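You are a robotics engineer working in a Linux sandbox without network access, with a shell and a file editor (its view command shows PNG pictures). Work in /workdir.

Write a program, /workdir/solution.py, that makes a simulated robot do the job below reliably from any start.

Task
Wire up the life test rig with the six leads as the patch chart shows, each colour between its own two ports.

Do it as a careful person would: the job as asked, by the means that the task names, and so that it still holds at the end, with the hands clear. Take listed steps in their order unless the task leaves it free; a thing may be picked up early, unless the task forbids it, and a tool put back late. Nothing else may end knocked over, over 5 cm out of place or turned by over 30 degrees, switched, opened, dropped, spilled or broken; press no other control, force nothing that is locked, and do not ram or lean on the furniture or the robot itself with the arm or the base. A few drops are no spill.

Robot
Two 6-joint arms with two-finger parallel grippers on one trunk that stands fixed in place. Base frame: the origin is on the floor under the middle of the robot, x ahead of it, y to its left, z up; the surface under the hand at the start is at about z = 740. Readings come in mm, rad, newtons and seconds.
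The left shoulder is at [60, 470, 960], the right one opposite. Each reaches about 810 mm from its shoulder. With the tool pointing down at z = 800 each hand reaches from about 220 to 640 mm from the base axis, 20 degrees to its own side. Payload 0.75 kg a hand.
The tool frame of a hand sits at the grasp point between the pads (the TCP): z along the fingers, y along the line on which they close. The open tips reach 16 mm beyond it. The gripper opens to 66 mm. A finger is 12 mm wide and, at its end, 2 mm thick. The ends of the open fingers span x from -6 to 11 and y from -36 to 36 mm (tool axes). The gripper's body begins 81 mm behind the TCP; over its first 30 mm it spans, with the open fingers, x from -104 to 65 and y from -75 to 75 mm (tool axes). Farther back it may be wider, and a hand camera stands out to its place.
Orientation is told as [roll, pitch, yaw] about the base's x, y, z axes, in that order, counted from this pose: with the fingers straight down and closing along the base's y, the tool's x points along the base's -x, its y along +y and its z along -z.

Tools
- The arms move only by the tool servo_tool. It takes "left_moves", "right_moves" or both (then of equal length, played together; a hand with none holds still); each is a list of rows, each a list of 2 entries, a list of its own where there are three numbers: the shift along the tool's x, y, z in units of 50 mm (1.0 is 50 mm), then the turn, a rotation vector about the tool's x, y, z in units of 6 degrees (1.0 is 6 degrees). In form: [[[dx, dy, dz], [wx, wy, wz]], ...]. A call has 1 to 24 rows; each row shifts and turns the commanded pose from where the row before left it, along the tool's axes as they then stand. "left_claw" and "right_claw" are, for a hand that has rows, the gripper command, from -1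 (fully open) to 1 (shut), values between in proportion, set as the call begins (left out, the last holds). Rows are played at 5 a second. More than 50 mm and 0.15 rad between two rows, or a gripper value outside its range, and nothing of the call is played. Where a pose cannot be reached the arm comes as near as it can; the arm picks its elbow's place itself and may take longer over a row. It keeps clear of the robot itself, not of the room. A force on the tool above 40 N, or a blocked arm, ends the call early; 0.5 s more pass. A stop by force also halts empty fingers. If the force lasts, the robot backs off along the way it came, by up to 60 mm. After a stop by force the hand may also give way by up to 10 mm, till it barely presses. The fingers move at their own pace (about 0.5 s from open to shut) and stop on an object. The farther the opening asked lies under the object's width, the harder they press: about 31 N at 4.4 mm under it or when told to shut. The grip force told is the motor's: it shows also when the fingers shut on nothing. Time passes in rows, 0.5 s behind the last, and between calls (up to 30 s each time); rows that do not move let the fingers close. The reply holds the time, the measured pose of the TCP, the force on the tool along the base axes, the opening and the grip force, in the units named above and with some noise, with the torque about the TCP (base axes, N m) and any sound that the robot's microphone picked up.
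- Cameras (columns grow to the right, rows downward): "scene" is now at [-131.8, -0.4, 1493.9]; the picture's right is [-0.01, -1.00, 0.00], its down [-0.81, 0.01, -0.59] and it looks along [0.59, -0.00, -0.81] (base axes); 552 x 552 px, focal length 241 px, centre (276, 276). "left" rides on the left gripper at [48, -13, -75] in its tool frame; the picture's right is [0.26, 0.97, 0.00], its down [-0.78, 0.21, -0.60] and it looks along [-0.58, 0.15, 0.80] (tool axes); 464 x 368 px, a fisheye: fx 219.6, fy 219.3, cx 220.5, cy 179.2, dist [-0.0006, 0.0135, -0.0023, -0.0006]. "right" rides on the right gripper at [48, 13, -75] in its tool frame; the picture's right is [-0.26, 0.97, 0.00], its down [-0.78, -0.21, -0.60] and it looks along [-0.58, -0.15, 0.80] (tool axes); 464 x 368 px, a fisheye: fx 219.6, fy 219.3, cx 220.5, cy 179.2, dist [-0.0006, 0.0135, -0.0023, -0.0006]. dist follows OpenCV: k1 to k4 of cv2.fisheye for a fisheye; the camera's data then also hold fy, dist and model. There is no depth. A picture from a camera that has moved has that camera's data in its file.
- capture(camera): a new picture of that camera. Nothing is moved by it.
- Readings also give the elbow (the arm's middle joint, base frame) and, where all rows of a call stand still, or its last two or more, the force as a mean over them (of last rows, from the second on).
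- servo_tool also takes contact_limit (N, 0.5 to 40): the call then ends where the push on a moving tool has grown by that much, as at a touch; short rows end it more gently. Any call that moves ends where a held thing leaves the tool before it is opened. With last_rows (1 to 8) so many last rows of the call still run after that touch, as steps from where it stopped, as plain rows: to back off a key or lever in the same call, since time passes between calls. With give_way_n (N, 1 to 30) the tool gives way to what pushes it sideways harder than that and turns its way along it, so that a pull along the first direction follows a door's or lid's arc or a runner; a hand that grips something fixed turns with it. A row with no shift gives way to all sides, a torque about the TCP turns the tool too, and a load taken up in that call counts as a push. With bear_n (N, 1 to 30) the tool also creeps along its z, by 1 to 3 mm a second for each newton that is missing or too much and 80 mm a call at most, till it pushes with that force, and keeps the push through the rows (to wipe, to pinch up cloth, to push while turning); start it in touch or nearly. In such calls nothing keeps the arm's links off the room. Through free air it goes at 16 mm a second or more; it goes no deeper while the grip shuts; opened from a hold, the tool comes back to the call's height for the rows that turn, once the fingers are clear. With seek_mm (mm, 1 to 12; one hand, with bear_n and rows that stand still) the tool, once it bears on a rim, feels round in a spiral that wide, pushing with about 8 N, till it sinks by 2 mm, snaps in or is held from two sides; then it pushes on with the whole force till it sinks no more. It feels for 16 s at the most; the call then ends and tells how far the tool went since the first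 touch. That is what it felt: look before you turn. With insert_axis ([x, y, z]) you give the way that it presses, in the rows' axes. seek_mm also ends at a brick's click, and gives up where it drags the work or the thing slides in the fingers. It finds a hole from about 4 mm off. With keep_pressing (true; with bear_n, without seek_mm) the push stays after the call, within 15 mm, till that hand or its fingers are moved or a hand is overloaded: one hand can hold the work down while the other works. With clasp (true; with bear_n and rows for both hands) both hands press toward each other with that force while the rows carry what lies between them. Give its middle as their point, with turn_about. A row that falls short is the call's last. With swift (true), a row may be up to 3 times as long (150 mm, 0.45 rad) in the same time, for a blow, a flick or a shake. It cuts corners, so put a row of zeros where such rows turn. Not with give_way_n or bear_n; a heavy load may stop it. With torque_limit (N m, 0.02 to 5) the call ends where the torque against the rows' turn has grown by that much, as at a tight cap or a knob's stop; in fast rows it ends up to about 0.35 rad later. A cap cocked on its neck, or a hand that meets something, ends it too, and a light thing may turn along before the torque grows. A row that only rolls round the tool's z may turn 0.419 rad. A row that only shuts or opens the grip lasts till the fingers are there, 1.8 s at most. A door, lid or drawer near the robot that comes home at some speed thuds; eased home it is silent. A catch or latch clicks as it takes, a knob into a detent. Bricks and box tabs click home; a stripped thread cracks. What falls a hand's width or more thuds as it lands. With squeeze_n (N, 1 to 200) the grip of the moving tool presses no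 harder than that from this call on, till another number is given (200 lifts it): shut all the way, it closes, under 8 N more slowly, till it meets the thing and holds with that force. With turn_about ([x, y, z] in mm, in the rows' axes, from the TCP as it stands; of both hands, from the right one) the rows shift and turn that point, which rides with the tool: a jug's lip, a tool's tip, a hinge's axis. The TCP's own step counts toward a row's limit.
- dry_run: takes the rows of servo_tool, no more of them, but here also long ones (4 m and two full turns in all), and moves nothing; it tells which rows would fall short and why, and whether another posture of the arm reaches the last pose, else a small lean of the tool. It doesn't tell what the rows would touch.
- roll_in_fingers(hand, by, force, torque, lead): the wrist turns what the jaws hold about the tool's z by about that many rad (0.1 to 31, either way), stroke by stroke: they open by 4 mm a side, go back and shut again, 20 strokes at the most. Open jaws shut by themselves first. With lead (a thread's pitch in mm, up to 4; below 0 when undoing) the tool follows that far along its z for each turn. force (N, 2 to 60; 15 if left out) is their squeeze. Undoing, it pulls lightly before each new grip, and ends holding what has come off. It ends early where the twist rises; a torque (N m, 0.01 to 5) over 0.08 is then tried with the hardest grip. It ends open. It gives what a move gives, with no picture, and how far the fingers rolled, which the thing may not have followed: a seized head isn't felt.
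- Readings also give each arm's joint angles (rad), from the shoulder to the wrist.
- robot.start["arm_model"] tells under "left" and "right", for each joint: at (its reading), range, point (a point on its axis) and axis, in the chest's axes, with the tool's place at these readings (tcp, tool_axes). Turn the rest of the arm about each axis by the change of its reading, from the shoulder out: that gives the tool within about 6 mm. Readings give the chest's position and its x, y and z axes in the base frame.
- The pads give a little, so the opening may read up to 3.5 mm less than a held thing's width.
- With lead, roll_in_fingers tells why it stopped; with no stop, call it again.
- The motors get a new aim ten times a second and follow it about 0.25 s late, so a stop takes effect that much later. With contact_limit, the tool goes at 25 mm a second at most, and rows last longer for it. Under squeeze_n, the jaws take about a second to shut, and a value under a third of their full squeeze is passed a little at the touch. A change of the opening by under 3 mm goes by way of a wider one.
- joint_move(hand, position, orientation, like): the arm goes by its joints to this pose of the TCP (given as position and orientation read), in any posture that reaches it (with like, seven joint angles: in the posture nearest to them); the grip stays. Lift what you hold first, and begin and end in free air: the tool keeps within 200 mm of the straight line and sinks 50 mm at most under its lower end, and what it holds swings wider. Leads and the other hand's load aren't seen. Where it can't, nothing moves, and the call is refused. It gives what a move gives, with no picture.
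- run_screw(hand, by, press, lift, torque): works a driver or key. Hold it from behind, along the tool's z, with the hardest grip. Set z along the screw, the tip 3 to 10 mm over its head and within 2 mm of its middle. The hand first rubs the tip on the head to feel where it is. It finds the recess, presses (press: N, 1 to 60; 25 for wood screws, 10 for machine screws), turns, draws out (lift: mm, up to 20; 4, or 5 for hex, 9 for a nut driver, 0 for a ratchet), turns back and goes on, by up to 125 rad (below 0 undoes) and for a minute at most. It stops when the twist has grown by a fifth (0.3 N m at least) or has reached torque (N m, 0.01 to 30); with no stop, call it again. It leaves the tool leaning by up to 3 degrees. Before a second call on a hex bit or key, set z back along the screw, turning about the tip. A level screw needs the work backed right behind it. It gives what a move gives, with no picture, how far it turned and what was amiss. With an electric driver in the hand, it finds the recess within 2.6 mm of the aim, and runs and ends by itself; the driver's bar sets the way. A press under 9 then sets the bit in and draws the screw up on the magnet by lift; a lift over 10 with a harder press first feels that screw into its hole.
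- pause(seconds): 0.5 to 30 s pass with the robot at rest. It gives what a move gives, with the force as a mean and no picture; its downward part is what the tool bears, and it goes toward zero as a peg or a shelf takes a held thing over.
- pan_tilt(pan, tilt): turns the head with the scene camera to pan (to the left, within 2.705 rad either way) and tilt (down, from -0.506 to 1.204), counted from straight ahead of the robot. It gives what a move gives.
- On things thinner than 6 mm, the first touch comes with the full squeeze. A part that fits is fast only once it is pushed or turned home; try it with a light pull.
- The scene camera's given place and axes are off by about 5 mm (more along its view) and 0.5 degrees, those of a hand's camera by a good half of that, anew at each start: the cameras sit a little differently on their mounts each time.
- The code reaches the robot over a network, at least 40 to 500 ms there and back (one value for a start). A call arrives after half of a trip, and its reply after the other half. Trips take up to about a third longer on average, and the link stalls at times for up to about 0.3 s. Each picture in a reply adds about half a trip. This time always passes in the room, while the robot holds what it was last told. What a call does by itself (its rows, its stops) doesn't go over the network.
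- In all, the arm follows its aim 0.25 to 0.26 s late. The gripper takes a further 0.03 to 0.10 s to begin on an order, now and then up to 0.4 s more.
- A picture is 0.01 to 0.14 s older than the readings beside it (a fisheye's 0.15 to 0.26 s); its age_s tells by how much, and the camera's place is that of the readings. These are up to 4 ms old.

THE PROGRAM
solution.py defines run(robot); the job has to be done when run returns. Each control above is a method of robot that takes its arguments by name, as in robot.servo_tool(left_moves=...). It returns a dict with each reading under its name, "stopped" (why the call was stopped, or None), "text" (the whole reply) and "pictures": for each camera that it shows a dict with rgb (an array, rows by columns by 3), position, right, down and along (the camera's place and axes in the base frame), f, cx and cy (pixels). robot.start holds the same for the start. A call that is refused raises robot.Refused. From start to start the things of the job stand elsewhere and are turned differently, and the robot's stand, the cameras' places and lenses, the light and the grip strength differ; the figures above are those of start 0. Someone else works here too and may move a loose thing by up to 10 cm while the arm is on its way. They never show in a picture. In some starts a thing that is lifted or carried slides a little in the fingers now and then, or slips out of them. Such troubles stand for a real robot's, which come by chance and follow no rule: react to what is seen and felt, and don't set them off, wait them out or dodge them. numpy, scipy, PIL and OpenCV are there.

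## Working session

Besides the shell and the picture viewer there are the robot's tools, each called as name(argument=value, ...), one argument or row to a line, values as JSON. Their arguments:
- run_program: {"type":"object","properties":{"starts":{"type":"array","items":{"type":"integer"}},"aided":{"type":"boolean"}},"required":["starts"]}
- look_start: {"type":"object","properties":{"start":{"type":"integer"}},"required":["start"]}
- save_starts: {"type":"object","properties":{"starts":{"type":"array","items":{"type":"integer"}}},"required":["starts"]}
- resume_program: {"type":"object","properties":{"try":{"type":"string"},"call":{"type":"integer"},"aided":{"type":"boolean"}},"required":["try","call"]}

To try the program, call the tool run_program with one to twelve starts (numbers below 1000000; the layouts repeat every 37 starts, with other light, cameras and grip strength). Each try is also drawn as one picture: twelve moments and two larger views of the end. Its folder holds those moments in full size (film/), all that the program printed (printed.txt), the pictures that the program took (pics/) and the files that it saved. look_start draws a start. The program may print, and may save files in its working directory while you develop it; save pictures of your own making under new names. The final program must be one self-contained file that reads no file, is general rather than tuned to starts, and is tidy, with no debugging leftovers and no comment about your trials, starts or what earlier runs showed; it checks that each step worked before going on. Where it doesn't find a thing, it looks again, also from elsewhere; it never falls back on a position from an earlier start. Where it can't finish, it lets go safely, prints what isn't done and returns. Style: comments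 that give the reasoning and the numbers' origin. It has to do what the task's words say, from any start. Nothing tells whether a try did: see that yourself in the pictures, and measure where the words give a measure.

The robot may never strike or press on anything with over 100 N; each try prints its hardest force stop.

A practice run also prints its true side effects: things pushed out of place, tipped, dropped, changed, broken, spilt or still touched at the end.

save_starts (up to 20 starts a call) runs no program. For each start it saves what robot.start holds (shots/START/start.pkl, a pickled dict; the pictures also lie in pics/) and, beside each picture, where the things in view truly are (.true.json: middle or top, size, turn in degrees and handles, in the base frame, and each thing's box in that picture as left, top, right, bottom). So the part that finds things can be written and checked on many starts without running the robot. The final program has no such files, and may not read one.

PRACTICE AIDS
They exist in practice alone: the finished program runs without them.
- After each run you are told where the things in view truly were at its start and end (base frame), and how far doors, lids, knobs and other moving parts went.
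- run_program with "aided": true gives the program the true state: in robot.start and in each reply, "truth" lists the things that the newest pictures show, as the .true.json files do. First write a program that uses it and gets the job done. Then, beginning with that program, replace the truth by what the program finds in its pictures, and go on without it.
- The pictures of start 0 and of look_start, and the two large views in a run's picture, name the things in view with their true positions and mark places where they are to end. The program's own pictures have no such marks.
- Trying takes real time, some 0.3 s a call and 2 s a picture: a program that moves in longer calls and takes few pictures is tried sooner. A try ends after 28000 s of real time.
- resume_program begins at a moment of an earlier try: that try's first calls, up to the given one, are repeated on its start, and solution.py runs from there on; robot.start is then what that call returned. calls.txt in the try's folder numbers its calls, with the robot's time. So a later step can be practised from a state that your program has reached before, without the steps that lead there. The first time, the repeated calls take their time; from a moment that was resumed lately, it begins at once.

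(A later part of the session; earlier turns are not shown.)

```bash
cd /workdir && cat src/j_insert.py
```

```text
# ---------------------------------------------------------------------------
# Plugging in. A port takes the pin from about 1.5 mm off, and a joint that is
# asked for a small step sticks and then slips by more than that. So turn and
# elbow are set above the panel, and the shoulder alone brings the pin down.
# ---------------------------------------------------------------------------
SHOULDER = np.eye(6)[1]
ABOVE = 12.0  # height of the pin for looking and lining up; the arm's height scatters by 3 mm
BESIDE = 11.0  # from a port's middle to the plain panel: its ring has a radius of 7 mm
STANDING = 0.018  # how far the shoulder's aim lies above that of a descent, for it to stand


class PinGuess:
    """How far the pin may truly be from where it seems, ahead of the camera and to its left. The camera sees
    the panel at 23 degrees, so that a pixel is 1.3 mm ahead and 0.5 mm across. Each miss narrows that down."""

    def __init__(self, ray):
        self.axes, self.offsets = rot_z(bearing(ray)), level_grid((0, 0), (6, 4), 0, 0.25)
        self.odds = (1 + np.sum((self.offsets[..., :2] / [2.4, 1.6]) ** 2, -1)) ** -3

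    def best(self):
        # The port's mouth and the scatter of a descent together spread a try over about 1 mm.
        return self.axes @ self.offsets.reshape(-1, 3)[ndimage.gaussian_filter(self.odds, 4, mode="constant").argmax()]

    def missed(self, seeming):
        """Take in that the pin stood on the panel when it seemed to be this far from the port."""
        apart = norm((seeming @ self.axes + self.offsets)[..., :2], axis=-1)
        self.odds *= 1 - 0.85 * np.exp(-(apart / 1.4) ** 4)


class Insertion:
    """The way of a held plug into a socket. `goal` is the socket's place as this arm's readings count."""

    def __init__(self, cell, arm, socket, grip):
        self.cell, self.arm, self.socket, self.grip, self.goal = cell, arm, socket, grip, socket.place
        self.posture = self.choose_posture()
        self.lead = LEAD[1].copy()  # aim less reading: after a stroke, and for the shoulder after a descent
        # While the shoulder goes down, the elbow slips inward and the turn follows the roll of the forearm.
        self.drift = rot_z(bearing(self.goal - arm.shoulder)) @ [-0.9, 0.6 + 0.5 * np.sign(self.posture[3]), 0]
        self.eye = None  # the camera's place in the latest picture
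        self.idle = LEAD[1].copy()  # aim less reading at which the lowered pin would just not press
        self.seated = cell.link.seated
        self.leeway = 3.0  # by how much the pin's distance from the camera may be misjudged

    def choose_posture(self):
        posture = upright_posture(self.cell.bench, self.arm, self.socket, self.grip)
        if posture is None or not LEAN - 0.4 < self.grip.lean < LEAN + 0.14:
            raise Trouble("the plug sits askew in the fingers")
        return posture

    def tip(self, q=None):
        return self.arm.point(self.grip.tip, q)

    def depth(self):
        return (self.goal - self.tip())[2]

    def snapped(self):
        return self.cell.link.seated > self.seated

    def swung(self, q, height):
        """These joint angles with the shoulder turned so that the pin is this high above the panel."""
        tip = self.tip(q)
        return q + SHOULDER * (tip[2] - self.goal[2] - height) / norm((tip - self.arm.shoulder)[:2])

    def over(self, place, height):
        """Joint angles with the plug upright over a place on the panel."""
        return self.swung(self.arm.bring(self.posture, self.grip.tip, place, self.grip.upright, -UP, (1, 1, 1, 0.3, 1, 1)), height)

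    def beside(self):
        """The places on the panel to either side of the port, as far as the hand has room there."""
        across = BESIDE * self.arm.pose(self.posture)[1][:, 1]
        places = [self.goal + across * self.arm.sign, self.goal - across * self.arm.sign]
        rooms = [min(self.cell.bench.clearance(self.arm, *self.arm.pose(self.over(place, 0)), 14), 6) for place in places]
        return [place for room, place in sorted(zip(rooms, places), key=lambda pair: -pair[0]) if room > 0 or room == max(rooms)]

    def play(self, way, **options):
        stopped = self.arm.play(way, **options)
        if self.arm.reading("opening") < 8:
            raise Trouble("the plug slipped out of the fingers")
        return stopped

    def approach(self, via=()):
        self.cell.travel(self.arm, self.over(self.beside()[0], ABOVE + 3), via=via)
        self.lead[1] = self.idle[1] = np.clip(self.arm.lead[1, 1], -0.016, 0.0)
        self.seated = self.cell.link.seated
        self.sight()
        self.measure((5, 1.5), 0.3, 20)
        self.straighten()

    def sight(self):
        """Take a picture and place the port by the print round it. The plug is in the same picture, so that the
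        arm's own errors drop out."""
        tag(self.socket.colour, self.grip)
        view, box = self.arm.look(), self.socket.box
        for boxes, shift, turn in ((self.cell.bench.boxes, 2, 0.015), ([box], 3, 0.03), (self.cell.bench.boxes, 4, 0.04)):
            true, found = locate(view, boxes, shift, turn, box) or (None, [])
            if sum(match[0] is box for match in found) >= 2:
                break
        else:
            # With most of the print hidden, a few clear marks near the port will do.
            found = [match for match in match_marks(view, [box], 14) if match[3] > 0.75]
            true = found and view.moved(view_change(view, found, 2, 0.012))
            note("  few marks", len(found))
        goal = view.position + view.axes @ true.axes.T @ (self.socket.place - true.position) if true else None
        if goal is None or norm(goal - self.socket.place) > 9:
            note("  unseen", goal)
            self.cell.jolted = True
            raise Trouble("the panel is not where it was")
        self.goal, self.eye = goal, view.position
        self.grip.take(view, *self.arm.pose())

    def measure(self, *freedom):  # DEV
        contrast = self.grip.measure(*freedom)  # DEV
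        note("sight goal", self.goal - self.socket.place, "tip", self.grip.tip, self.grip.lean - LEAN, contrast, "off", self.off(self.tip()))  # DEV

    def off(self, p):  # DEV
        return (p - self.goal) @ rot_z(bearing(self.arm.pose()[1][:, 2]))  # DEV

    def straighten(self):
        """Set the plug upright if it has turned out to lean by more than the port forgives."""
        if norm(self.arm.pose()[1] @ self.grip.upright + UP) > 0.09:
            note("  straighten")
            self.posture = self.choose_posture()
            self.arm.move(self.swung(self.arm.q, ABOVE + 3), self.over(self.tip() * [1, 1, 0] + self.goal[2] * UP, ABOVE + 3), step=10)
            self.sight()

    def lap(self):
        """Lead the pin round the port, lightly on the panel. This pushes aside any cable that the plug's body,
        whose corners reach 9 mm out, would come down on. The lap grows each time that a cable was in the way."""
        arm, radius = self.arm, min(16 + 3 * self.socket.snags, 22)
        self.socket.snags += 1
        self.line_up(self.beside()[0], 2.5)
        self.lower(1)
        start, centre = self.tip() - self.goal, np.r_[self.goal[:2], min(self.tip()[2] - 0.5, self.goal[2])]
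        # Outward first: the shoulder then goes on descending, as it did.
        sense, way = np.sign(np.cross(start, self.goal - arm.shoulder)[2]), [arm.q]
        for turn in bearing(start) + sense * np.linspace(0.25, 2 * np.pi + 0.1, 20):
            for place in centre + np.outer(np.linspace(radius, 9, 4), heading(turn)):
                q = arm.bring(way[-1], self.grip.tip, place)
                if (q[2] > LOWEST[2] - 0.05 and self.socket.box.distance(place) < -7
                        and self.cell.bench.clearance(arm, *arm.pose(q + SHOULDER * -0.005), 12) > 0):
                    break
            way.append(q)
        # Friction is made up for joint by joint; left to the shoulder, it would press with 12 N and pivot the plug.
        backlash = np.array([0.006, 0.8 * arm.rising, 0.012, 0, 0, 0])
        stopped = self.play([q + self.idle - backlash * (q < before) for before, q in zip(way, way[1:])])
        note("  lap", radius, self.off(self.tip()), stopped or "")

    def feel(self):
        """Set the pin on the panel beside the port. A picture tells the direction to its tip but hardly the
        distance; now the tip is where that line meets the panel. Gives False if it stands on something else."""
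        grip = self.grip
        for place in self.beside():
            self.line_up(place, 2.5)
            self.lower(5)
            if self.depth() > 2.5:
                self.lower(4)
            self.sight()
            self.measure((3, 1), 0.15, 20)
            farther = norm(self.tip() - self.eye) * self.depth() / (self.tip() - self.eye)[2]
            note("FEEL", farther)
            # A cable under the pin makes it seem 10 mm farther.
            if farther < 6:
                # If it is nearer than a misjudgement explains, the plug has pivoted in the pads, 29 mm behind its tip.
                grip.lean -= min(farther + self.leeway, 0) / 29
                if grip.lean > LEAN + 0.25:
                    raise Trouble("the plug has pivoted in the fingers")
                grip.tip += farther * unit(grip.tip - grip.view.position)
                self.measure((1, 0.6), 0.12, 0)
                grip.tip += (grip.tip - grip.view.position) * self.depth() / (self.tip() - self.eye)[2]
                self.leeway = 1.0
                self.straighten()
                return True
        return False

    def line_up(self, target, tolerance=0.7):
        """Set turn and elbow so that the shoulder will swing the pin on to a place on the panel.

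        A stroke that is run again ends within about 0.7 mm of the same place, so it is repeated
        with its end corrected by a part of what it missed.
        """
        arm, back, target = self.arm, np.array([-0.014, 0, -0.026, 0, 0, 0]), target - self.drift
        for k in range(7):
            miss = self.tip(self.swung(arm.q, 0)) - target
            note("  miss", self.off(miss + self.goal)[:2], -self.depth())
            if norm(miss[:2]) < tolerance + 0.15 * k and self.depth() < -3:
                return
            want = self.swung(arm.bring(arm.q, self.grip.tip, target), ABOVE - 2)
            if k:
                self.lead[[0, 2]] = np.clip(self.lead + 0.65 * (want - arm.q), LEAD[1] - 0.02, LEAD[1] + 0.02)[[0, 2]]
            aim = np.r_[(want + self.lead)[:3] - STANDING * SHOULDER[:3], arm.aim[3:]]
            first = aim + SHOULDER * np.interp(want[1] - arm.q[1], (-0.006, -0.003, 0.008, 0.012), (STANDING - arm.rising, 0, 0, STANDING))
            # The pin leaves the panel before it moves along it.
            lift = [arm.aim + SHOULDER * (first - arm.aim)] if self.depth() > -3 else []
            if self.play(lift + [first + back] * 2 + [aim + back * t for t in (0.55, 0.3, 0.1, 0)]):
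                self.cell.jolted = True
                raise Trouble("the hand met something")
            if lift:
                arm.rising = np.clip(arm.rising + 0.5 * (arm.q - want)[1], 0.035, 0.058)
        if norm((self.tip(self.swung(arm.q, 0)) - target)[:2]) > 4:
            raise Trouble("something holds the hand off the port")

    def lower(self, force):
        """Bring the pin down by the shoulder alone, till it presses with about this force. If it comes to rest
        above the panel, friction may hold back more than was thought; that is borne out if it then goes on."""
        arm, lead, steps = self.arm, self.idle[1], (0.45, 0.65, 0.8, 0.9, 1)
        self.idle = np.where(SHOULDER, lead, arm.aim - arm.q)
        for _ in range(3):
            before = self.depth()
            goal = arm.pushing(self.swung(arm.q, min(-before, 0)), self.grip.tip, -force * UP)[1] + lead
            self.play([arm.aim + SHOULDER * (goal - arm.aim[1]) * t for t in steps])
            note("  entry", self.off(self.tip()), lead * 1000)
            if self.depth() < before + 0.7:
                break
            self.idle[1] = lead
            if self.depth() > -0.8:
                break
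            lead, steps = min((arm.aim - arm.q)[1], lead + 0.012, 0.02), (0.7, 1)

    def push(self, drift, force=6.0):
        """Push, harder step by step, till the plug snaps in (at about 9 N) or sinks no more.

        A plug pivots in the fingers, and jams in the port once it leans. So the hand is held over the port:
        where it entered, but for the share `drift` of its offset, which is put down to the plug's lean.
        """
        arm, trim = self.arm, 0.0
        forward = unit(arm.pose()[1][:, 2] * [1, 1, 0])
        entry = (self.tip() - self.goal) @ forward
        for _ in range(8):
            before, q, snapped = self.depth(), arm.q, self.snapped()
            # Till the port has caught the pin, steering would only slide it over the panel.
            if before > 1.5:
                miss = entry * np.interp(before, (3, 7), (1, 1 - drift)) - (self.tip() - self.goal) @ forward
                trim = np.clip(trim + 0.6 * miss, -2.5, 2.5)
                q = arm.bring(q, self.grip.tip, self.tip() - 3 * UP + (miss + trim) * forward, self.grip.upright, -UP, np.ones(6))
            aim = arm.pushing(q, self.grip.tip, -force * UP) + self.idle - [0, 0, 0.004, 0, 0, 0]
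            stopped = self.play(list(np.linspace(arm.aim, aim, 3)[1:]))
            note("  push", force, self.off(self.tip()), stopped or "")
            if snapped or stopped or not -2 < self.depth() < PIN + 4:
                return
            if self.snapped():
                force = max(force + 2, 11)
            # The rim's funnel may still guide a pin that has sunk into it; the plain panel does not.
            elif self.depth() < before + 0.8 and force >= (6 if self.depth() < 0.4 else 12 if self.depth() < 3 else 15):
                return
            else:
                force = min(force + 3, 15)

    def ease(self):
        """Stop pressing, and hold the plug so lightly for a moment that the port sets it straight."""
        self.play([self.arm.rest()] * 2)
        try:
            self.play([self.arm.aim] * 4, opening=0, squeeze_n=1.5)
        finally:
            self.arm.play([self.arm.aim] * 2, opening=0, squeeze_n=200)
        note("  eased", self.off(self.tip()))

    def pull(self):
        """Draw the pin straight out. Gives False if the plug holds against a light pull."""
        arm = self.arm
        self.play([arm.rest()] * 2)
        # An aim 26 mm above the soft arm pulls with 10 to 15 N.
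        for _ in range(3):
            if self.depth() > -4:
                above = np.r_[self.tip()[:2], self.goal[2] + ABOVE]
                arm.move(arm.bring(arm.q, self.grip.tip, above, self.grip.upright, -UP, np.ones(6)), step=6)
                note("  pull", self.off(self.tip()))
        return self.depth() < 8

    def standing(self):
        """How high the plug's body stands above the panel; a picture tells that to 0.6 mm."""
        self.play([self.arm.rest()] * 2)
        try:
            self.sight()
        except Trouble:
            return 0.0 if self.snapped() else PIN - self.depth()
        self.measure((5, 1), 0.09, 20)
        ray = self.tip() - self.eye
        note("standing", PIN + self.eye[2] + ray[2] * norm((self.goal - self.eye)[:2]) / norm(ray[:2]) - self.goal[2])
        return PIN + self.eye[2] + ray[2] * norm((self.goal - self.eye)[:2]) / norm(ray[:2]) - self.goal[2]

    def home(self):
        """Whether the plug's body sits on the panel, if need be after one more push. The snap comes
        2 mm short of that, so it is heard with a cable under the body, too."""
        if self.standing() < 1.2:
            return True
        self.ease()
        self.push(0.0, 14)
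        return self.standing() < 1.4

    def loosen(self):
        """Work the plug out with a circling hand; pulled straight, it would wedge and lift its box. If it holds,
        or has come to sit on a cable four times over, push it in as far as it goes and give False."""
        arm, upright = self.arm, self.grip.upright
        for force, sway in ((9, 5), (12, 5), (15, 7), (18, 7)):
            if self.depth() > 3 and self.socket.snags < 4:
                way = [arm.bring(arm.q, self.grip.tip, self.tip() + sway * heading(turn), upright, arm.pose()[1] @ upright, np.ones(6))
                       for turn in np.arange(1, 16) * np.pi / 4]
                lead = arm.rest() - arm.q - STANDING * SHOULDER
                self.play([arm.pushing(q, self.grip.tip, force * UP) + lead for q in way + [arm.q] * 2])
                note("  draw", force, self.off(self.tip()))
        if self.depth() < 3:
            arm.move(self.swung(arm.q, ABOVE))
            return True
        self.ease()
        self.push(0.0, 14)
        print(f"the {self.socket} does not go quite home")
        return False

    def peck(self, guess):
        """Try the likeliest place for the port, and ease the plug on if it jams. Gives how deep the pin went at first."""
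        self.line_up(self.goal - guess.best())
        self.lower(3)
        entry = self.tip() - self.goal
        self.push(0.4)
        depth = self.depth()
        for _ in range(2):
            if not self.snapped() and 5 < self.depth() < PIN + 4:
                self.ease()
                self.push(0.0)
        note("PECK", depth, self.snapped(), self.depth(), "seen", entry @ guess.axes, guess.best() @ guess.axes, 0)
        if -2 < depth < 3:
            guess.missed(entry)
        return depth

    def run(self):
        """Plug in and let go. What a touch on the panel has told of the pin is trusted for three tries."""
        guess, trust = PinGuess(self.tip() - self.eye), 0
        for _ in range(9):
            depth = -np.inf
            if trust or self.feel():
                depth, trust = self.peck(guess), (trust or 3) - 1
            # A plug that leans jams within 8.5 mm; a cable stops it above the panel or deeper.
            snagged = self.snapped() or not -2 < depth < 8.5
            if not snagged and depth < 3:
                continue
            if (self.snapped() or not self.pull()) and (self.home() or not self.loosen()):
                return self.release()
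            if depth > PIN + 4:
                break
            if self.arm.adrift:
                self.approach()
            trust, self.seated = 0, self.cell.link.seated
            self.sight()
            self.measure((5, 1), 0.3, 29)
            if snagged:
                self.lap()
            self.straighten()
        self.arm.move(self.swung(self.arm.q, ABOVE))
        raise Trouble("the plug does not go in")

    def release(self):
        """Let go of the seated plug. The fingers leave along themselves, so that they slide out from under the cable."""
        arm = self.arm
        self.socket.filled, self.cell.held = True, None
        arm.play([arm.rest()] * 2)
        arm.play([arm.aim], opening=22)
        tcp, axes = arm.pose()
        arm.move(arm.bring(arm.q, np.zeros(3), tcp - 40 * axes[:, 2] + 15 * UP), step=15)
```

```bash
cd /workdir && cat src/c_box.py src/b_arm.py
```

```text
# ---------------------------------------------------------------------------
# The boxes, and finding them by the print on their panels.
# ---------------------------------------------------------------------------
INK_SCALE = 4  # pixels to the mm in the tracings of that print


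class Box:
    """One of the three units. Its own axes: x to the back, y to the left, origin mid-panel."""

    def __init__(self, name, size, pitch, row, ports, tracing):
        ink = cv2.imdecode(np.frombuffer(base64.b64decode(tracing), np.uint8), cv2.IMREAD_GRAYSCALE).astype(np.float32) / 255
        self.name, self.size, self.ink = name, np.array(size, float), ink
        middle = (len(ports) - 1) / 2
        self.ports = {p: np.array([row, (middle - i) * pitch, 0.0]) for i, p in enumerate(ports)}
        self.pose = np.zeros(3)  # x, y and yaw
        # A mark is a word, a port or a display: letters under 2.5 mm apart run together.
        words = cv2.dilate((ink > 0.5).astype(np.uint8), np.ones((1, int(2.5 * INK_SCALE)), np.uint8))
        self.marks = []
        for x, y, w, h, _ in cv2.connectedComponentsWithStats(words)[2][1:]:
            centre = (np.array(ink.shape) / 2 - [y + h / 2, x + w / 2]) / INK_SCALE
            self.marks.append((np.r_[centre, 0.0], np.array([h + 5 * INK_SCALE, w + 2.5 * INK_SCALE, 0]) / 2 / INK_SCALE))

    @property
    def top(self):
        return TABLE + self.size[2]

    def to_base(self, points, pose=None):
        x, y, yaw = self.pose if pose is None else pose
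        return np.asarray(points) @ rot_z(yaw).T + [x, y, self.top]

    def to_own(self, points):
        return (np.asarray(points) - [*self.pose[:2], self.top]) @ rot_z(self.pose[2])

    def port(self, name):
        return self.to_base(self.ports[name])

    def distance(self, points):
        """How far points lie outside the box's outline, seen from above (negative inside)."""
        over = np.abs(self.to_own(points)[..., :2]) - self.size[:2] / 2
        return norm(np.maximum(over, 0), axis=-1) + np.minimum(over.max(-1), 0)

    def ink_at(self, own):
        place = (np.array(self.ink.shape) - 1) / 2 - own[..., :2] * INK_SCALE
        return cv2.remap(self.ink, place[..., ::-1].astype(np.float32), None, cv2.INTER_LINEAR)


def vertex(a, b, c):
    return float(np.clip((a - c) / (2 * (a - 2 * b + c) - 1e-9), -0.5, 0.5))


def peak_of(score, y, x):
    """The place of a local maximum, to a fraction of a pixel."""
    return np.array([x + vertex(*score[y, x - 1:x + 2]), y + vertex(*score[y - 1:y + 2, x])])


RING = np.array([[a, b, 0] for a in (-1, 0, 1) for b in (-1, 0, 1) if a or b], float)


def match_marks(view, boxes, reach, keep=1):
    """Look for each mark within `reach` pixels of where this view should show it.

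    Gives (box, the mark's place on it, pixel, correlation), for up to `keep` places a mark.
    A mark that a finger, a lead or a plug covers correlates badly and drops out.
    """
    border = reach + 2
    grey = cv2.copyMakeBorder(cv2.GaussianBlur(view.grey(), (0, 0), 0.6), *[border] * 4, cv2.BORDER_REPLICATE)
    found = []
    for box in boxes:
        if view.position[2] < box.top + 15:
            continue
        for centre, half in box.marks:
            outline = view.pixels(box.to_base(centre + RING * half))
            if not view.shows(outline, 1).all() or min(cv2.minAreaRect(outline.astype(np.float32))[1]) < 4.5:
                continue
            (x0, y0), (x1, y1) = np.floor(outline.min(0)).astype(int), np.ceil(outline.max(0)).astype(int) + 1
            fine = 2 if (x1 - x0) * (y1 - y0) > 900 else 4
            grid = np.meshgrid(*[(np.arange(a * fine, b * fine) + 0.5) / fine - 0.5 for a, b in ((x0, x1), (y0, y1))])
            own = box.to_own(view.on_level(np.stack(grid, -1), box.top))
            inside = np.all(np.abs(own - centre)[..., :2] < half[:2], -1).astype(np.float32)
            patch, mask = (cv2.resize(a, (x1 - x0, y1 - y0), interpolation=cv2.INTER_AREA)
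                           for a in (box.ink_at(own) * inside, inside))
            patch = 1 - cv2.GaussianBlur(patch, (0, 0), 0.85, borderType=cv2.BORDER_CONSTANT)
            area = grey[y0 + 1:y1 + 2 * border - 1, x0 + 1:x1 + 2 * border - 1]
            score = cv2.matchTemplate(area, patch, cv2.TM_CCOEFF_NORMED, mask=(mask > 0.7).astype(np.float32))
            score = np.nan_to_num(score, nan=0, posinf=0, neginf=0)
            tops = (score == cv2.dilate(score, np.ones((5, 5)))) & (score > 0.62) & (score < 1.001)
            places = sorted(np.argwhere(tops[1:-1, 1:-1]) + 1, key=lambda p: -score[p[0], p[1]])
            for y, x in places[:keep]:
                pixel = view.pixels(box.to_base(centre)) + peak_of(score, y, x) - (reach + 1)
                found.append((box, centre, pixel, float(score[y, x])))
    return found


def pixel_error(correlation):
    """A clean match is good to a quarter pixel; a partly covered one to about one."""
    return 0.2 + 3.0 * (1 - np.asarray(correlation))


def solve(residuals, spread, start=None, rounds=8, scale=2.0):
    """Least squares with a Gaussian prior round zero, in which outliers count less and less.

    `residuals` gives one row per observation, in units of its error; `spread` holds the
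    prior's standard deviations.
    """
    spread = np.asarray(spread, float)
    x = np.zeros(len(spread)) if start is None else np.array(start, float) / spread
    for k in range(rounds):
        r = residuals(x * spread)
        jac = np.stack([(residuals((x + 1e-3 * e) * spread) - r) / 1e-3 for e in np.eye(len(x))], -1)
        width = scale * max(1, 2 ** (rounds - 4 - k))
        weight = 1 / (1 + (r * r).mean(1) / width ** 2)
        info = np.einsum("n,nki,nkj->ij", weight, jac, jac) + np.eye(len(x))
        x = x - np.linalg.solve(info, np.einsum("n,nki,nk->i", weight, jac, r) + x)
    return x * spread


def common_turn(view, found, tolerance):
    """The turn of the camera that most matches agree on, tried from pairs of them."""
    want = unit(np.array([b.to_base(c) for b, c, _, _ in found]) - view.position)
    seen = view.rays([f[2] for f in found])
    mark = np.unique(want.round(6), axis=0, return_inverse=True)[1].ravel()
    worth = np.array([f[3] for f in found]) - 0.5
    best, answer = 0, None
    pairs = np.argwhere(np.triu((np.abs(np.arccos(np.clip(want @ want.T, -1, 1)) - np.arccos(np.clip(seen @ seen.T, -1, 1)))
                                 < tolerance) & (want @ want.T < np.cos(0.12))))
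    for pair in sorted(pairs, key=lambda p: -worth[p].sum())[:600]:
        u, _, vt = np.linalg.svd(want[pair].T @ seen[pair])
        turn = u @ np.diag([1, 1, np.linalg.det(u @ vt)]) @ vt
        fit = worth * np.maximum(0, 1 - (norm(seen @ turn.T - want, axis=1) / tolerance) ** 2)
        total = ndimage.maximum(fit, mark, np.unique(mark)).sum()
        if total > best and np.trace(turn) > 1 + 2 * np.cos(0.3):
            best, answer = total, (vector_of(turn), [f for f, w in zip(found, fit) if w > 0])
    return answer


def view_change(view, found, shift, turn, start=None, trust=None):
    """The change of a view's pose that brings these matches into place; `shift` and `turn` tell how far
    off it may be. With `trust`, marks on other boxes than that one count less, because the boxes' places
    are known less well than their print."""
    points, pixels = np.array([b.to_base(c) for b, c, _, _ in found]), np.array([f[2] for f in found])
    error = np.array([[pixel_error(f[3]) + 0.4 * (trust is not None and f[0] is not trust)] for f in found])
    return solve(lambda change: (view.moved(change).pixels(points) - pixels) / error, np.repeat([shift, turn], 3), start)


def locate(view, boxes, shift, turn, trust=None):
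    """Correct a view's pose by the print on the boxes. Gives the corrected view and the matches that
    bear it out, or None."""
    reach = int(view.focal[0] * (2.5 * turn + 2 * shift / 120)) + 3
    found = match_marks(view, boxes, min(reach, 60), keep=3)
    agreed = common_turn(view, found, 0.02 + shift / 400) if len(found) > 2 else None
    if agreed is None:
        return None
    change, found = np.r_[0, 0, 0, agreed[0]], agreed[1]
    for reach in (7, 3, 2, 0):
        if len(found) < 3:
            return None
        change = view_change(view, found, shift, turn, change, trust)
        if reach:
            found = match_marks(view.moved(change), boxes, reach)
    view = view.moved(change)
    found = [f for f in found if norm(view.pixels(f[0].to_base(f[1])) - f[2]) < 1.5]
    return (view, found) if len(found) >= 4 else None


def level_grid(centre, half, z, step):
    """Points of a level rectangle, laid out as a map: x up, y to the left."""
    xs, ys = (c + np.arange(h, -h - 1e-6, -step) for c, h in zip(centre, half))
    return np.stack(np.broadcast_arrays(xs[:, None], ys[None, :], float(z)), -1)


def spot_box(view, box, around=(520, 0, 0), reach=(200, 380, 0.6), step=2.5):
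    """Find a box's panel in a picture of the head camera, within `reach` of a pose. Gives the correlation and the pose."""
    grid = level_grid(around[:2], np.add(reach[:2], step * (box.size[1] / 2 // step + 12)), box.top, step)
    seen = np.log(view.sample(view.grey(), grid) + 10)
    # Only the print is compared, not the light that falls on it.
    seen = seen - cv2.GaussianBlur(seen, (0, 0), 12 / step)
    best = (-1.0, None)
    patch = level_grid((0, 0), [step * (box.size[1] / 2 // step + 12)] * 2, 0, step / 4)
    for yaw in around[2] + np.arange(-reach[2], reach[2] + 0.01, 0.03):
        own = patch @ rot_z(yaw)
        over = (np.abs(own[..., :2]) - box.size[:2] / 2).max(-1)
        # Ink gives back about a fifth of the panel's light, what lies round it about half; the
        # camera's pixels are about 4 mm wide there.
        light = np.where(over < 0, 1 - 0.8 * box.ink_at(own), 0.5).astype(np.float32)
        light = np.log(cv2.GaussianBlur(light, (0, 0), 2.6 * 4 / step)[::4, ::4])
        light, mask = light - cv2.GaussianBlur(light, (0, 0), 12 / step), (over < 3)[::4, ::4].astype(np.float32)
        score = np.nan_to_num(cv2.matchTemplate(seen, light, cv2.TM_CCOEFF_NORMED, mask=mask), nan=0, posinf=0, neginf=0)
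        y, x = np.unravel_index(score.argmax(), score.shape)
        if best[0] < score[y, x] < 1:
            best = (float(score[y, x]), np.r_[grid[y + len(light) // 2, x + len(light) // 2, :2], yaw])
    return best
# ---------------------------------------------------------------------------
# The arms: turn, shoulder, elbow, then a roll-pitch-roll wrist. Link lengths
# and ranges are those of robot.start["arm_model"].
# ---------------------------------------------------------------------------
UPPER_ARM, FOREARM, HAND = 305.9, 300.0, 199.7
CRANK = np.arctan2(60, 300)  # the elbow sits 60 mm off the upper arm's line
# The elbow is straight at 0.2 rad; near there its friction reads as a force that stops the arm.
LOWEST = np.array([-3.0, -1.75, 0.55, -2.9, 0.27, -3.02])
HIGHEST = np.array([3.0, 1.17, 3.05, 2.9, 2.16, 3.02])
# What a plan keeps clear of those limits, so that a closer look may still shift a pose by 15 mm.
SPARE = np.array([0.1, 0.06, 0.18, 0.1, 0.07, 0.12])
# How far a joint's aim runs ahead of it when it turns backward and forward (friction and sag).
LEAD = np.array([[-3, -45, -10, -6, -6, -6], [3, -3, 2, 6, 6, 6]]) / 1000
STIFFNESS = np.array([130, 190, 400, 100, 130, 50.0])  # N m per rad, from how far pushed joints give
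# Spread of what the readings get wrong: six joint zeros, the shoulder's place, and the camera's
# place and turn on its mount.
ARM_SPREAD = np.r_[0.01, 0.02, 0.03, 0.08, 0.05, 0.05, [3.0] * 3, [3.0] * 3, [0.007] * 3]


def chain(q):
    """The TCP (from the shoulder), the tool's axes, and each joint's place and axis."""
    turn = rot_z(q[0])
    elbow = turn @ rot_y(q[1] + CRANK)[:, 2] * UPPER_ARM
    fore = turn @ rot_y(q[1] + q[2])
    wrist = elbow + fore[:, 2] * FOREARM
    rolled = fore @ rot_z(q[3])
    axes = rolled @ rot_y(q[4]) @ rot_z(q[5])
    places = np.array([np.zeros(3), np.zeros(3), elbow, wrist, wrist, wrist])
    spins = np.array([UP, turn[:, 1], turn[:, 1], fore[:, 2], rolled[:, 1], axes[:, 2]])
    return wrist + axes[:, 2] * HAND, axes, places, spins


def posture(tcp, axes):
    """Joint angles for one or many tool poses (from the shoulder), wrist bent forward; NaN if out of reach."""
    wrist = tcp - axes[..., 2] * HAND
    r = norm(wrist, axis=-1)
    r = np.where((r > 60) & (r < UPPER_ARM + FOREARM - 1), r, np.nan)
    lift = np.arccos((UPPER_ARM ** 2 + r * r - FOREARM ** 2) / (2 * UPPER_ARM * r))
    bend = np.arccos((r * r - UPPER_ARM ** 2 - FOREARM ** 2) / (2 * UPPER_ARM * FOREARM))
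    turn, shoulder, elbow = bearing(wrist), np.arccos(wrist[..., 2] / r) - lift - CRANK, bend + CRANK
    pitch = (shoulder + elbow)[..., None]
    side, fore = heading(turn + np.pi / 2), np.sin(pitch) * heading(turn) + np.cos(pitch) * UP
    m = np.stack([np.cross(side, fore), side, fore], -2) @ axes
    return np.stack([turn, shoulder, elbow, bearing(m[..., 2]), np.arccos(np.clip(m[..., 2, 2], -1, 1)),
                     np.arctan2(m[..., 2, 1], -m[..., 2, 0])], -1)


class Trouble(Exception):
    """A step did not work out; the job goes on from a fresh look."""


class Link:
    """The robot, with its newest readings. Plugs snap as they go in and pop as they come out; `seated` counts them by ear."""

    def __init__(self, robot):
        self.robot, self.readings, self.seated = robot, robot.start, 0

    def call(self, name, **arguments):
        try:
            reply = getattr(self.robot, name)(**arguments)
        except self.robot.Refused as refusal:
            raise Trouble(f"the robot refused {name}: {refusal}") from None
        if "left_position" in reply:
            self.readings = reply
        self.seated += sum(line.count("snap") - line.count("pop") for line in reply.get("text", "").splitlines() if line.startswith("heard"))
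        return reply

    def capture(self, camera):
        return self.call("capture", camera=camera)["pictures"][camera]


class Arm:
    """One arm. Joint angles are as read; poses are true ones, corrected by `error`."""

    def __init__(self, link, side):
        self.link, self.side = link, side
        self.sign = 1 if side == "right" else -1
        self.shoulder = np.add(link.readings["chest position"], link.readings["arm_model"][side]["point"][1])
        self.error = np.zeros(len(ARM_SPREAD))
        self.lead = LEAD.copy()
        self.rising = 0.043  # how far the shoulder's aim lies above that of a descent, for it to rise
        self.update()
        self.aim = self.q.copy()
        self.adrift = False  # whether the robot's commanded pose may differ from `aim`

    def reading(self, name):
        return self.link.readings[f"{self.side}_{name}"]

    def update(self):
        """Take the joint angles from the readings, sharpened by the steadier reading of the pose."""
        j = self.reading("joint angles")
        q = np.array([self.sign * j[0], j[1], j[3], self.sign * j[4], j[5], self.sign * j[6]])
        roll, pitch, yaw = self.reading("orientation")
        tcp, axes, places, spins = chain(q)
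        jac = np.c_[np.cross(spins, tcp - places), HAND * spins].T
        miss = np.r_[self.reading("position") - self.shoulder - tcp, HAND * vector_of(tool_axes(yaw, pitch, roll) @ axes.T)]
        self.q = q + np.linalg.solve(jac.T @ jac + 50 ** 2 * np.eye(6), jac.T @ miss)

    def pose(self, q=None, error=None):
        error = self.error if error is None else error
        tcp, axes = chain((self.q if q is None else q) + error[:6])[:2]
        return self.shoulder + error[6:9] + tcp, axes

    def point(self, local, q=None):
        tcp, axes = self.pose(q)
        return tcp + np.asarray(local) @ axes.T

    def view(self, picture, q=None, error=None):
        """A picture of this hand's camera, from where the camera truly was."""
        q, error = self.q if q is None else q, self.error if error is None else error
        told, (told_tcp, told_axes), (tcp, axes) = View(picture), chain(q)[:2], self.pose(q, error)
        mount = (told.position - self.shoulder - told_tcp) @ told_axes + error[9:12]
        return View(picture, tcp + axes @ mount, axes @ rot_of(error[12:]) @ told_axes.T @ told.axes)

    def look(self):
        # A picture can be 0.26 s older than the readings, so the arm must have come to rest.
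        self.play([self.aim])
        return self.view(self.link.capture(self.side))

    def joints_for(self, tcp, axes, spare=SPARE):
        """Joint angles for one or many tool poses, and whether the arm reaches them."""
        q = posture(tcp - self.shoulder - self.error[6:9], axes) - self.error[:6]
        return q, np.all((q > LOWEST + spare) & (q < HIGHEST - spare), -1)

    def bring(self, q, local, place, along=None, toward=None, ease=(1, 1, 1, 0, 0, 0)):
        """Change q little, so that a point of the tool gets to a place, and its line `along` points
        `toward`. `ease` tells how freely each joint may take part. Near the stretched wrist, where
        the plugs go in, this stays tame while a full pose would spin the forearm."""
        q, ease = np.array(q, float), np.array(ease, float)
        for _ in range(12):
            tcp, axes, places, spins = chain(q + self.error[:6])
            point = tcp + axes @ local
            jac, miss = np.cross(spins, point - places).T, place - self.shoulder - self.error[6:9] - point
            if along is not None:
                jac = np.r_[jac, 100 * np.cross(spins, axes @ along).T]
                miss = np.r_[miss, 100 * (toward - axes @ along)]
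            jac = jac * ease
            step = ease * np.linalg.solve(jac.T @ jac + 9 * np.eye(6), jac.T @ miss)
            q += step * min(1, 0.3 / (np.abs(step).max() + 1e-9))
            if np.abs(step).max() < 1e-4:
                break
        return q

    def passing(self, q, place):
        """Joint angles like q with the TCP at a place, the wrist straightened as far as that needs; or None."""
        for bend in np.linspace(q[4], 0.4, 5):
            there = self.bring(np.r_[q[:4], bend, q[5]], np.zeros(3), place)
            if np.all((there > LOWEST) & (there < HIGHEST)) and norm(self.pose(there)[0] - place) < 5:
                return there
        return None

    def way(self, start, goal, step=30.0):
        """Joint angles from start to goal: the wrist turns evenly while the TCP goes straight."""
        a, b = self.pose(start)[0], self.pose(goal)[0]
        count = int(max(norm(b - a) / step, norm(goal - start) / 0.14)) + 1
        while True:
            way = [self.bring(start + (goal - start) * t, np.zeros(3), a + (b - a) * t) for t in np.arange(1, count) / count]
            way = [q if q[2] > LOWEST[2] - 0.1 else start + (goal - start) * (i + 1) / count for i, q in enumerate(way)]
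            if self.strain([start] + way + [goal]) < 1:
                return way + [goal]
            count += 1 + count // 5

    @staticmethod
    def rows(way):
        poses = [chain(q)[:2] for q in way]
        return [[list((p1 - p0) @ r0 / 50), list(vector_of(r0.T @ r1) / rad(6))]
                for (p0, r0), (p1, r1) in zip(poses, poses[1:])]

    def strain(self, way):
        """The longest row of a way, as a share of what is safe: 1 unit (50 mm) and 1.43 units (0.15 rad) are allowed."""
        return np.max(norm(self.rows(way), axis=2) / [0.95, 1.35])

    def play(self, way, opening=None, **options):
        """Aim at these joint angles in turn. Gives why the arm was stopped, or None."""
        allowed = 3 if options.get("swift") else 1
        way = [q for a, b in zip([self.aim, *way], way) for q in np.linspace(a, b, 2 + int((self.strain([a, b]) / allowed) ** 1.3))[1:]]
        if opening is not None:
            options[self.side + "_claw"] = 1 - opening / 33
        for first in range(0, len(way), 24):
            part = list(way[first:first + 24])
            reply = self.link.call("servo_tool", **{self.side + "_moves": self.rows([self.aim] + part)}, **options)
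            self.update()
            self.aim = np.array(self.q if reply["stopped"] else part[-1])
            self.adrift |= bool(reply["stopped"]) or "out of reach" in reply["text"]
            if reply["stopped"]:
                return reply["stopped"]
        return None

    def jump(self, q):
        """Go by the robot's own joint_move. Rows count from the commanded pose, which the robot
        does not tell; after this move it is known."""
        tcp, axes = chain(q)[:2]
        yaw, pitch, roll = Rotation.from_matrix(axes @ tool_axes(0)).as_euler("ZYX")
        stopped = self.link.call("joint_move", hand=self.side, position=list(self.shoulder + tcp), orientation=[roll, pitch, yaw],
                                 like=[self.sign * q[0], q[1], 0.0, q[2], self.sign * q[3], q[4], self.sign * q[5]])["stopped"]
        self.update()
        self.aim, self.adrift = np.array(self.q if stopped else q), False

    def move(self, *goals, step=30.0, **options):
        """Go through these joint angles; at the last, each joint is aimed beyond its goal by what
        friction holds back. Gives why the arm was stopped, or None."""
        change = goals[-1] - ([self.q] + list(goals))[-2]
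        side, joints = (change > 0).astype(int), np.arange(6)
        moving = (np.abs(change) > 0.0006) | (len(goals) > 1)
        aims = [self.aim] + [q + self.lead.mean(0) for q in goals[:-1]] + [np.where(moving, goals[-1] + self.lead[side, joints], self.aim)]
        stopped = self.play([q for a, b in zip(aims, aims[1:]) for q in self.way(a, b, step)], **options)
        if not stopped:
            moving &= np.abs(change) > 0.01 * (len(goals) > 1)
            seen = np.clip(self.aim - self.q, LEAD[side, joints] - 0.015, LEAD[side, joints] + 0.015)
            self.lead[side[moving], joints[moving]] = seen[moving]
        return stopped

    def pushing(self, q, local, force):
        """The aim at which the arm, standing at q, puts this force (N) on a point of the tool."""
        tcp, axes, places, spins = chain(q)
        return q + np.cross(spins, tcp + axes @ local - places) @ force / 1000 / STIFFNESS

    def rest(self):
        """Aim where the arm stands, so that it stops pressing on what it touches."""
        self.lead = LEAD.copy()
        reach = norm(chain(self.q)[0][:2])
        return self.q + [0, -0.02 * reach / 650, -0.004, 0, 0, 0]
```

```bash
cd /workdir && cat src/a_geom.py src/e_plug.py
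```

```text
import base64
import contextlib
import functools
import itertools

import cv2
import numpy as np
from scipy import ndimage
from scipy.optimize import least_squares, linear_sum_assignment, minimize
from scipy.spatial import ConvexHull
from scipy.spatial.transform import Rotation

# ---------------------------------------------------------------------------
# Geometry. Lengths are in mm and angles in rad, in the base frame.
# ---------------------------------------------------------------------------
rad = np.radians
norm = np.linalg.norm
UP = np.array([0.0, 0.0, 1.0])
TABLE = 740.0  # height of the bench top


def rot_x(a):
    return np.array([[1, 0, 0], [0, np.cos(a), -np.sin(a)], [0, np.sin(a), np.cos(a)]])


def rot_y(a):
    return np.array([[np.cos(a), 0, np.sin(a)], [0, 1, 0], [-np.sin(a), 0, np.cos(a)]])


def rot_z(a):
    return np.array([[np.cos(a), -np.sin(a), 0], [np.sin(a), np.cos(a), 0], [0, 0, 1]])


def rot_of(vector):
    return cv2.Rodrigues(np.array(vector, float))[0]


def vector_of(rotation):
    return Rotation.from_matrix(rotation).as_rotvec()


def wrap(a):
    return (a + np.pi) % (2 * np.pi) - np.pi


def unit(v):
    return v / (norm(v, axis=-1, keepdims=True) + 1e-12)


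def heading(a):
    return np.stack([np.cos(a), np.sin(a), np.zeros_like(a, float)], -1)


def bearing(v):
    return np.arctan2(v[..., 1], v[..., 0])


def tool_axes(yaw, pitch=0.0, roll=0.0):
    """The tool's axes, as columns, for an orientation as the robot tells it."""
    return rot_z(yaw) @ rot_y(pitch) @ rot_x(roll) @ np.diag([-1.0, 1.0, -1.0])


class View:
    """A picture with its lens, seen from a pose (axes: right, down, along)."""

    def __init__(self, picture, position=None, axes=None):
        self.picture = picture
        self.rgb = picture["rgb"]
        if position is None:
            position = picture["position"]
            u, _, vt = np.linalg.svd(np.array([picture[k] for k in ("right", "down", "along")]).T)
            axes = u @ vt
        self.position, self.axes = np.array(position, float), axes
        self.focal = np.array([picture["f"], picture.get("fy", picture["f"])])
        self.centre = np.array([picture["cx"], picture["cy"]])
        self.dist = picture["dist"] if picture.get("model") == "fisheye" else None

    def moved(self, change):
        """The same picture from a pose shifted by change[:3] and turned by change[3:]."""
        return View(self.picture, self.position + change[:3], rot_of(change[3:]) @ self.axes)

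    def stretch(self, angle):
        a, k = angle * angle, self.dist
        return 1 + a * (k[0] + a * (k[1] + a * (k[2] + a * k[3])))

    def pixels(self, points):
        v = (np.asarray(points, float) - self.position) @ self.axes
        if self.dist is None:
            return self.centre + self.focal * v[..., :2] / np.maximum(v[..., 2:], 1e-3)
        r = np.hypot(v[..., :1], v[..., 1:2]) + 1e-9
        angle = np.minimum(np.arctan2(r, v[..., 2:]), 1.7)
        return self.centre + self.focal * v[..., :2] * (angle * self.stretch(angle) / r)

    def rays(self, pixels):
        p = (np.asarray(pixels, float) - self.centre) / self.focal
        if self.dist is None:
            return unit(np.concatenate([p, np.ones_like(p[..., :1])], -1)) @ self.axes.T
        r = np.hypot(p[..., :1], p[..., 1:]) + 1e-9
        angle = r
        for _ in range(4):
            angle = r / self.stretch(angle)
        return np.concatenate([p * np.sin(angle) / r, np.cos(angle)], -1) @ self.axes.T

    def on_level(self, pixels, z):
        """Where the pixels' rays meet the level plane at height z."""
        d = self.rays(pixels)
        return self.position + d * (z - self.position[2]) / np.minimum(d[..., 2:], -1e-3)

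    def shows(self, pixels, margin=0):
        """Which pixels lie in the picture; a fisheye's image circle ends 1.1 rad off its axis."""
        size = np.array(self.rgb.shape[1::-1])
        ok = np.all((pixels >= margin) & (pixels <= size - 1 - margin), -1)
        if self.dist is not None:
            ok &= norm(pixels - self.centre, axis=-1) < 1.1 * self.focal[0] - margin
        return ok

    def sample(self, image, points):
        """Values of an image at a two-dimensional array of points in space."""
        uv = self.pixels(points).astype(np.float32)
        return cv2.remap(image, uv, None, cv2.INTER_LINEAR, borderMode=cv2.BORDER_REPLICATE)

    def grey(self):
        return self.rgb.astype(np.float32).mean(2)


class Solid:
    """A convex thing, given by its corners."""

    def __init__(self, corners):
        self.planes = np.unique(ConvexHull(corners).equations.round(6), axis=0)

    def heights(self, points):
        return np.asarray(points) @ self.planes[:, :3].T + self.planes[:, 3]

    def gap(self, points):
        """How far points lie outside, at least."""
        return functools.reduce(np.maximum, (points @ plane[:3] + plane[3] for plane in self.planes))

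    def hides(self, eye, points, margin=0.0):
        start, end = self.heights(eye) - margin, self.heights(points) - margin
        crossing = start / np.where(np.abs(start - end) < 1e-9, 1e-9, start - end)
        enters = np.where(start > 0, np.where(end > 0, 2, crossing), 0).max(-1)
        leaves = np.where((start <= 0) & (end > 0), crossing, 1).min(-1)
        return enters < leaves


def corners(xs, ys, zs):
    return np.array(list(itertools.product(xs, ys, zs)), float)
# ---------------------------------------------------------------------------
# Plugs lying about. Measured in close pictures: a pin of 14 x 4 mm, a body of
# 30 x 13 x 13 mm and a tail of 10 mm, on a cable 4 mm thick.
# ---------------------------------------------------------------------------
PIN, BODY, THICK = 14.0, 30.0, 13.0
# log(red / green) and log(blue / green) of each plastic against the mat. Shade leaves them alone.
HUES = {"red": (1.1, 0.0), "yellow": (0.3, -0.95), "blue": (-0.45, 0.75), "green": (-0.65, -0.3), "grey": (0.13, 0.08)}


class Plug:
    """A plug lying flat: the middle of its body and the direction of its pin."""

    def __init__(self, colour, place, angle, score):
        self.colour, self.place, self.angle, self.score = colour, np.array(place, float), angle, score

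    @property
    def tip(self):
        return self.shifted(BODY / 2 + PIN, 0).place

    def shifted(self, ahead, left):
        return Plug(self.colour, self.place + rot_z(self.angle) @ [ahead, left, 0], self.angle, self.score)


def colour_evidence(rgb, seen, step, pixel):
    """For each lead's colour, a map of how much a level view looks like it (0 to 1)."""
    light = np.log(cv2.GaussianBlur(rgb, (0, 0), 0.6) + 6)
    hue = light[..., [0, 2]] - light[..., 1:2]
    hue -= np.median(hue[seen], axis=0)
    maps = {}
    for colour, direction in HUES.items():
        size, (u, v) = norm(direction), unit(np.array(direction))
        maps[colour] = np.clip((hue @ [u, v] - 1.2 * np.abs(hue @ [-v, u]) - min(0.04, 0.12 * size)) / (0.85 * size), 0, 1)
    # White and black share the hue of grey, and are lighter and no lighter than the mat round them.
    plain = maps.pop("grey") * np.clip(1.3 - 3 * np.max(list(maps.values()), axis=0), 0, 1)
    grey = light.mean(2)
    grey = np.where(seen, grey, np.median(grey[seen]))
    grey = (grey - cv2.medianBlur((grey * 45).astype(np.uint8), 2 * int(22 / step) + 1) / 45).astype(np.float32)
    # Where the camera is overexposed, white loses that hue.
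    glaring = np.clip((rgb.max(2) - 230) / 20, 0, 1) * np.clip((rgb.min(2) - 160) / 30, 0, 1)
    maps["white"] = np.clip((grey - 0.05) / 0.7, 0, 1) * np.clip(2 * plain, glaring, 1)
    # The cameras' sharpening draws a dark line, two pixels wide, round light things.
    halo = cv2.dilate(cv2.GaussianBlur(grey, (0, 0), 2.5 / step), np.ones([2 * int(2.5 * pixel / step) + 1] * 2))
    maps["black"] = plain * np.clip(0.6 - 3 * grey, 0, 1) * np.clip(2.2 - 3 * halo, 0, 1)
    return {colour: (m * seen).astype(np.float32) for colour, m in maps.items()}


def plug_pattern(angle, step, blur, colour):
    """Maps centred on a plug's body: its shape, the part that counts, and the room before its pin."""
    own = level_grid((0, 0), [step * (44 // step)] * 2, 0, step / 2) @ rot_z(angle)
    s, t = own[..., 0], np.abs(own[..., 1])
    behind = -s - BODY / 2
    shape = (np.abs(s) < BODY / 2) & (t < THICK / 2 + 0.5) | (behind > 0) & (t < np.maximum(4 - 0.15 * behind, 2))
    # The steel pin has the hue of the white and black plugs.
    shape = shape + {"white": 0.5, "black": 0.3}.get(colour, 0) * ((s > BODY / 2) & (s < BODY / 2 + PIN) & (t < 2))
    shape = cv2.GaussianBlur(shape.astype(np.float32), (0, 0), 2 * blur / step)
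    maps = shape, (s > -40) & (s < 34) & (t < 13 + blur), (s > 28) & (s < 42) & (t < 5)
    return [m[::2, ::2].ravel().astype(np.float32) for m in maps]


class Ground:
    """A level patch of a picture, as a map of the leads' colours. `cover` hides parts of it."""

    def __init__(self, view, centre, half, cover):
        self.view, z = view, TABLE + THICK / 2
        self.pixel = norm(np.r_[centre[:2], z] - view.position) / view.focal[0]
        self.step = float(np.clip(0.7 * self.pixel, 1.0, 2.2))
        self.grid = level_grid(centre[:2], np.add(half, 44), z, self.step)
        self.seen = view.shows(view.pixels(self.grid), 2)
        coarse = self.grid[1::2, 1::2]
        # The camera's place is known to about 3 mm.
        hidden = np.any([solid.hides(view.position, coarse, 3.0) for solid in cover], axis=0).astype(np.uint8)
        self.seen &= cv2.resize(hidden, self.seen.shape[::-1], interpolation=cv2.INTER_NEAREST) == 0
        self.seen[0, 0] = True
        self.evidence = colour_evidence(view.sample(view.rgb, self.grid).astype(np.float32), self.seen, self.step, self.pixel)

    def at(self, image, points):
        cells = (self.grid[0, 0, :2] - np.asarray(points)[..., :2]) / self.step
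        return ndimage.map_coordinates(image, np.moveaxis(cells, -1, 0), order=1, mode="nearest")

    def clutter(self, points, blur, but=None):
        """How much of the ground round these points is covered by leads."""
        leads = np.max([m for colour, m in self.evidence.items() if colour != but], axis=0)
        return self.at(cv2.GaussianBlur(np.clip(2 * leads - 0.3, 0, 1), (0, 0), blur / self.step), points)

    def plugs(self, colour, expected=None):
        """The plugs of a colour that lie here, the likeliest first. Pin and tail look much alike, so a match
        that points against an `expected` plug counts the less, the more clearly that one was seen."""
        evidence, step = self.evidence[colour], self.step
        angles = np.arange(0, 2 * np.pi, rad(10))
        shape, mask, room = np.stack([plug_pattern(a, step, 0.5 + 0.55 * self.pixel, colour) for a in angles], -1)
        edge = int(44 // step)
        windows = [np.lib.stride_tricks.sliding_window_view(m, [2 * edge + 1] * 2) for m in (evidence, self.seen.astype(np.float32))]
        places = np.argwhere(cv2.GaussianBlur(evidence, (0, 0), 4 / step)[edge:-edge, edge:-edge] > 0.2)
        scores = np.zeros((len(angles), *evidence.shape), np.float32)
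        for part in np.array_split(places, len(places) // 500 + 1):
            e, v = (w[part[:, 0], part[:, 1]].reshape(len(part), len(mask)) for w in windows)
            # Correlation over the seen part only. A match counts less if it is faint, if it is half
            # hidden, or if it goes on beyond the pin, as a cable or a crack does.
            count, sum_e, sum_s = v @ mask + 1, e @ mask, v @ (shape * mask)
            together = e @ (shape * mask) - sum_e * sum_s / count
            spread_e = np.maximum(e ** 2 @ mask - sum_e ** 2 / count, 0) + 0.002 * count
            spread_s = np.maximum(v @ (shape ** 2 * mask) - sum_s ** 2 / count, 1)
            strength = np.maximum(together / spread_s, 1e-3)
            shown = np.minimum(sum_s / (shape * mask).sum(0), count / mask.sum(0) + 0.2)
            goes_on = e @ room / (v @ room + 1) / strength
            scores[:, part[:, 0] + edge, part[:, 1] + edge] = (
                together / np.sqrt(spread_e * spread_s) * np.minimum(strength / 0.45, 1) ** 0.5
                * np.minimum(shown + 0.1, 1) * np.clip(1.05 - 0.6 * goes_on, 0.7, 1)).T
        if expected:
            scores[np.cos(angles - expected.angle) < -0.5] *= np.interp(expected.score, (0.65, 0.9), (1, 0.65))
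        best, found = scores.max(0), []
        for y, x in np.argwhere((best == cv2.dilate(best, np.ones([2 * int(9 / step) + 1] * 2))) & (best > 0.45)):
            k = scores[:, y, x].argmax()
            around = scores[np.arange(k - 1, k + 2) % len(angles), y - 1:y + 2, x - 1:x + 2].max(axis=(1, 2))
            angle = angles[k] + rad(10) * vertex(*around)
            place = self.grid[0, 0] - step * np.r_[peak_of(best, y, x)[::-1], 0]
            # A cable has a plug's colour and length, but leaves most of its width bare.
            body = place + corners(np.arange(-12, 13, 2), np.arange(-5, 6), (0,)) @ rot_z(angle).T
            filled = np.percentile(np.r_[self.at(evidence, body)[self.at(self.seen * 1.0, body) > 0.9], 0], 25)
            found.append(Plug(colour, place, wrap(angle), float(best[y, x] * min(0.65 + 1.2 * filled, 1))))
        found.sort(key=lambda plug: -plug.score)
        # A weaker match that overlaps a plug is that plug's tail or pin.
        return [p for i, p in enumerate(found) if not any(
            np.all(np.abs((p.place - o.place) @ rot_z(o.angle))[:2] < [32, 10]) for o in found[:i])]


def front_edge(view, start):
    """Where the bench's dark rim, or the robot's stand before it, ends the ground in front of x = start."""
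    grid = level_grid((start - 160, 0), (160, 250), TABLE, 4.0)
    rows = np.median(view.sample(view.grey(), grid), axis=1)
    dark = np.flatnonzero(rows[4:] < 0.72 * rows[:-4])
    return grid[dark[0] + 3 if len(dark) else 20, 0, 0]
```

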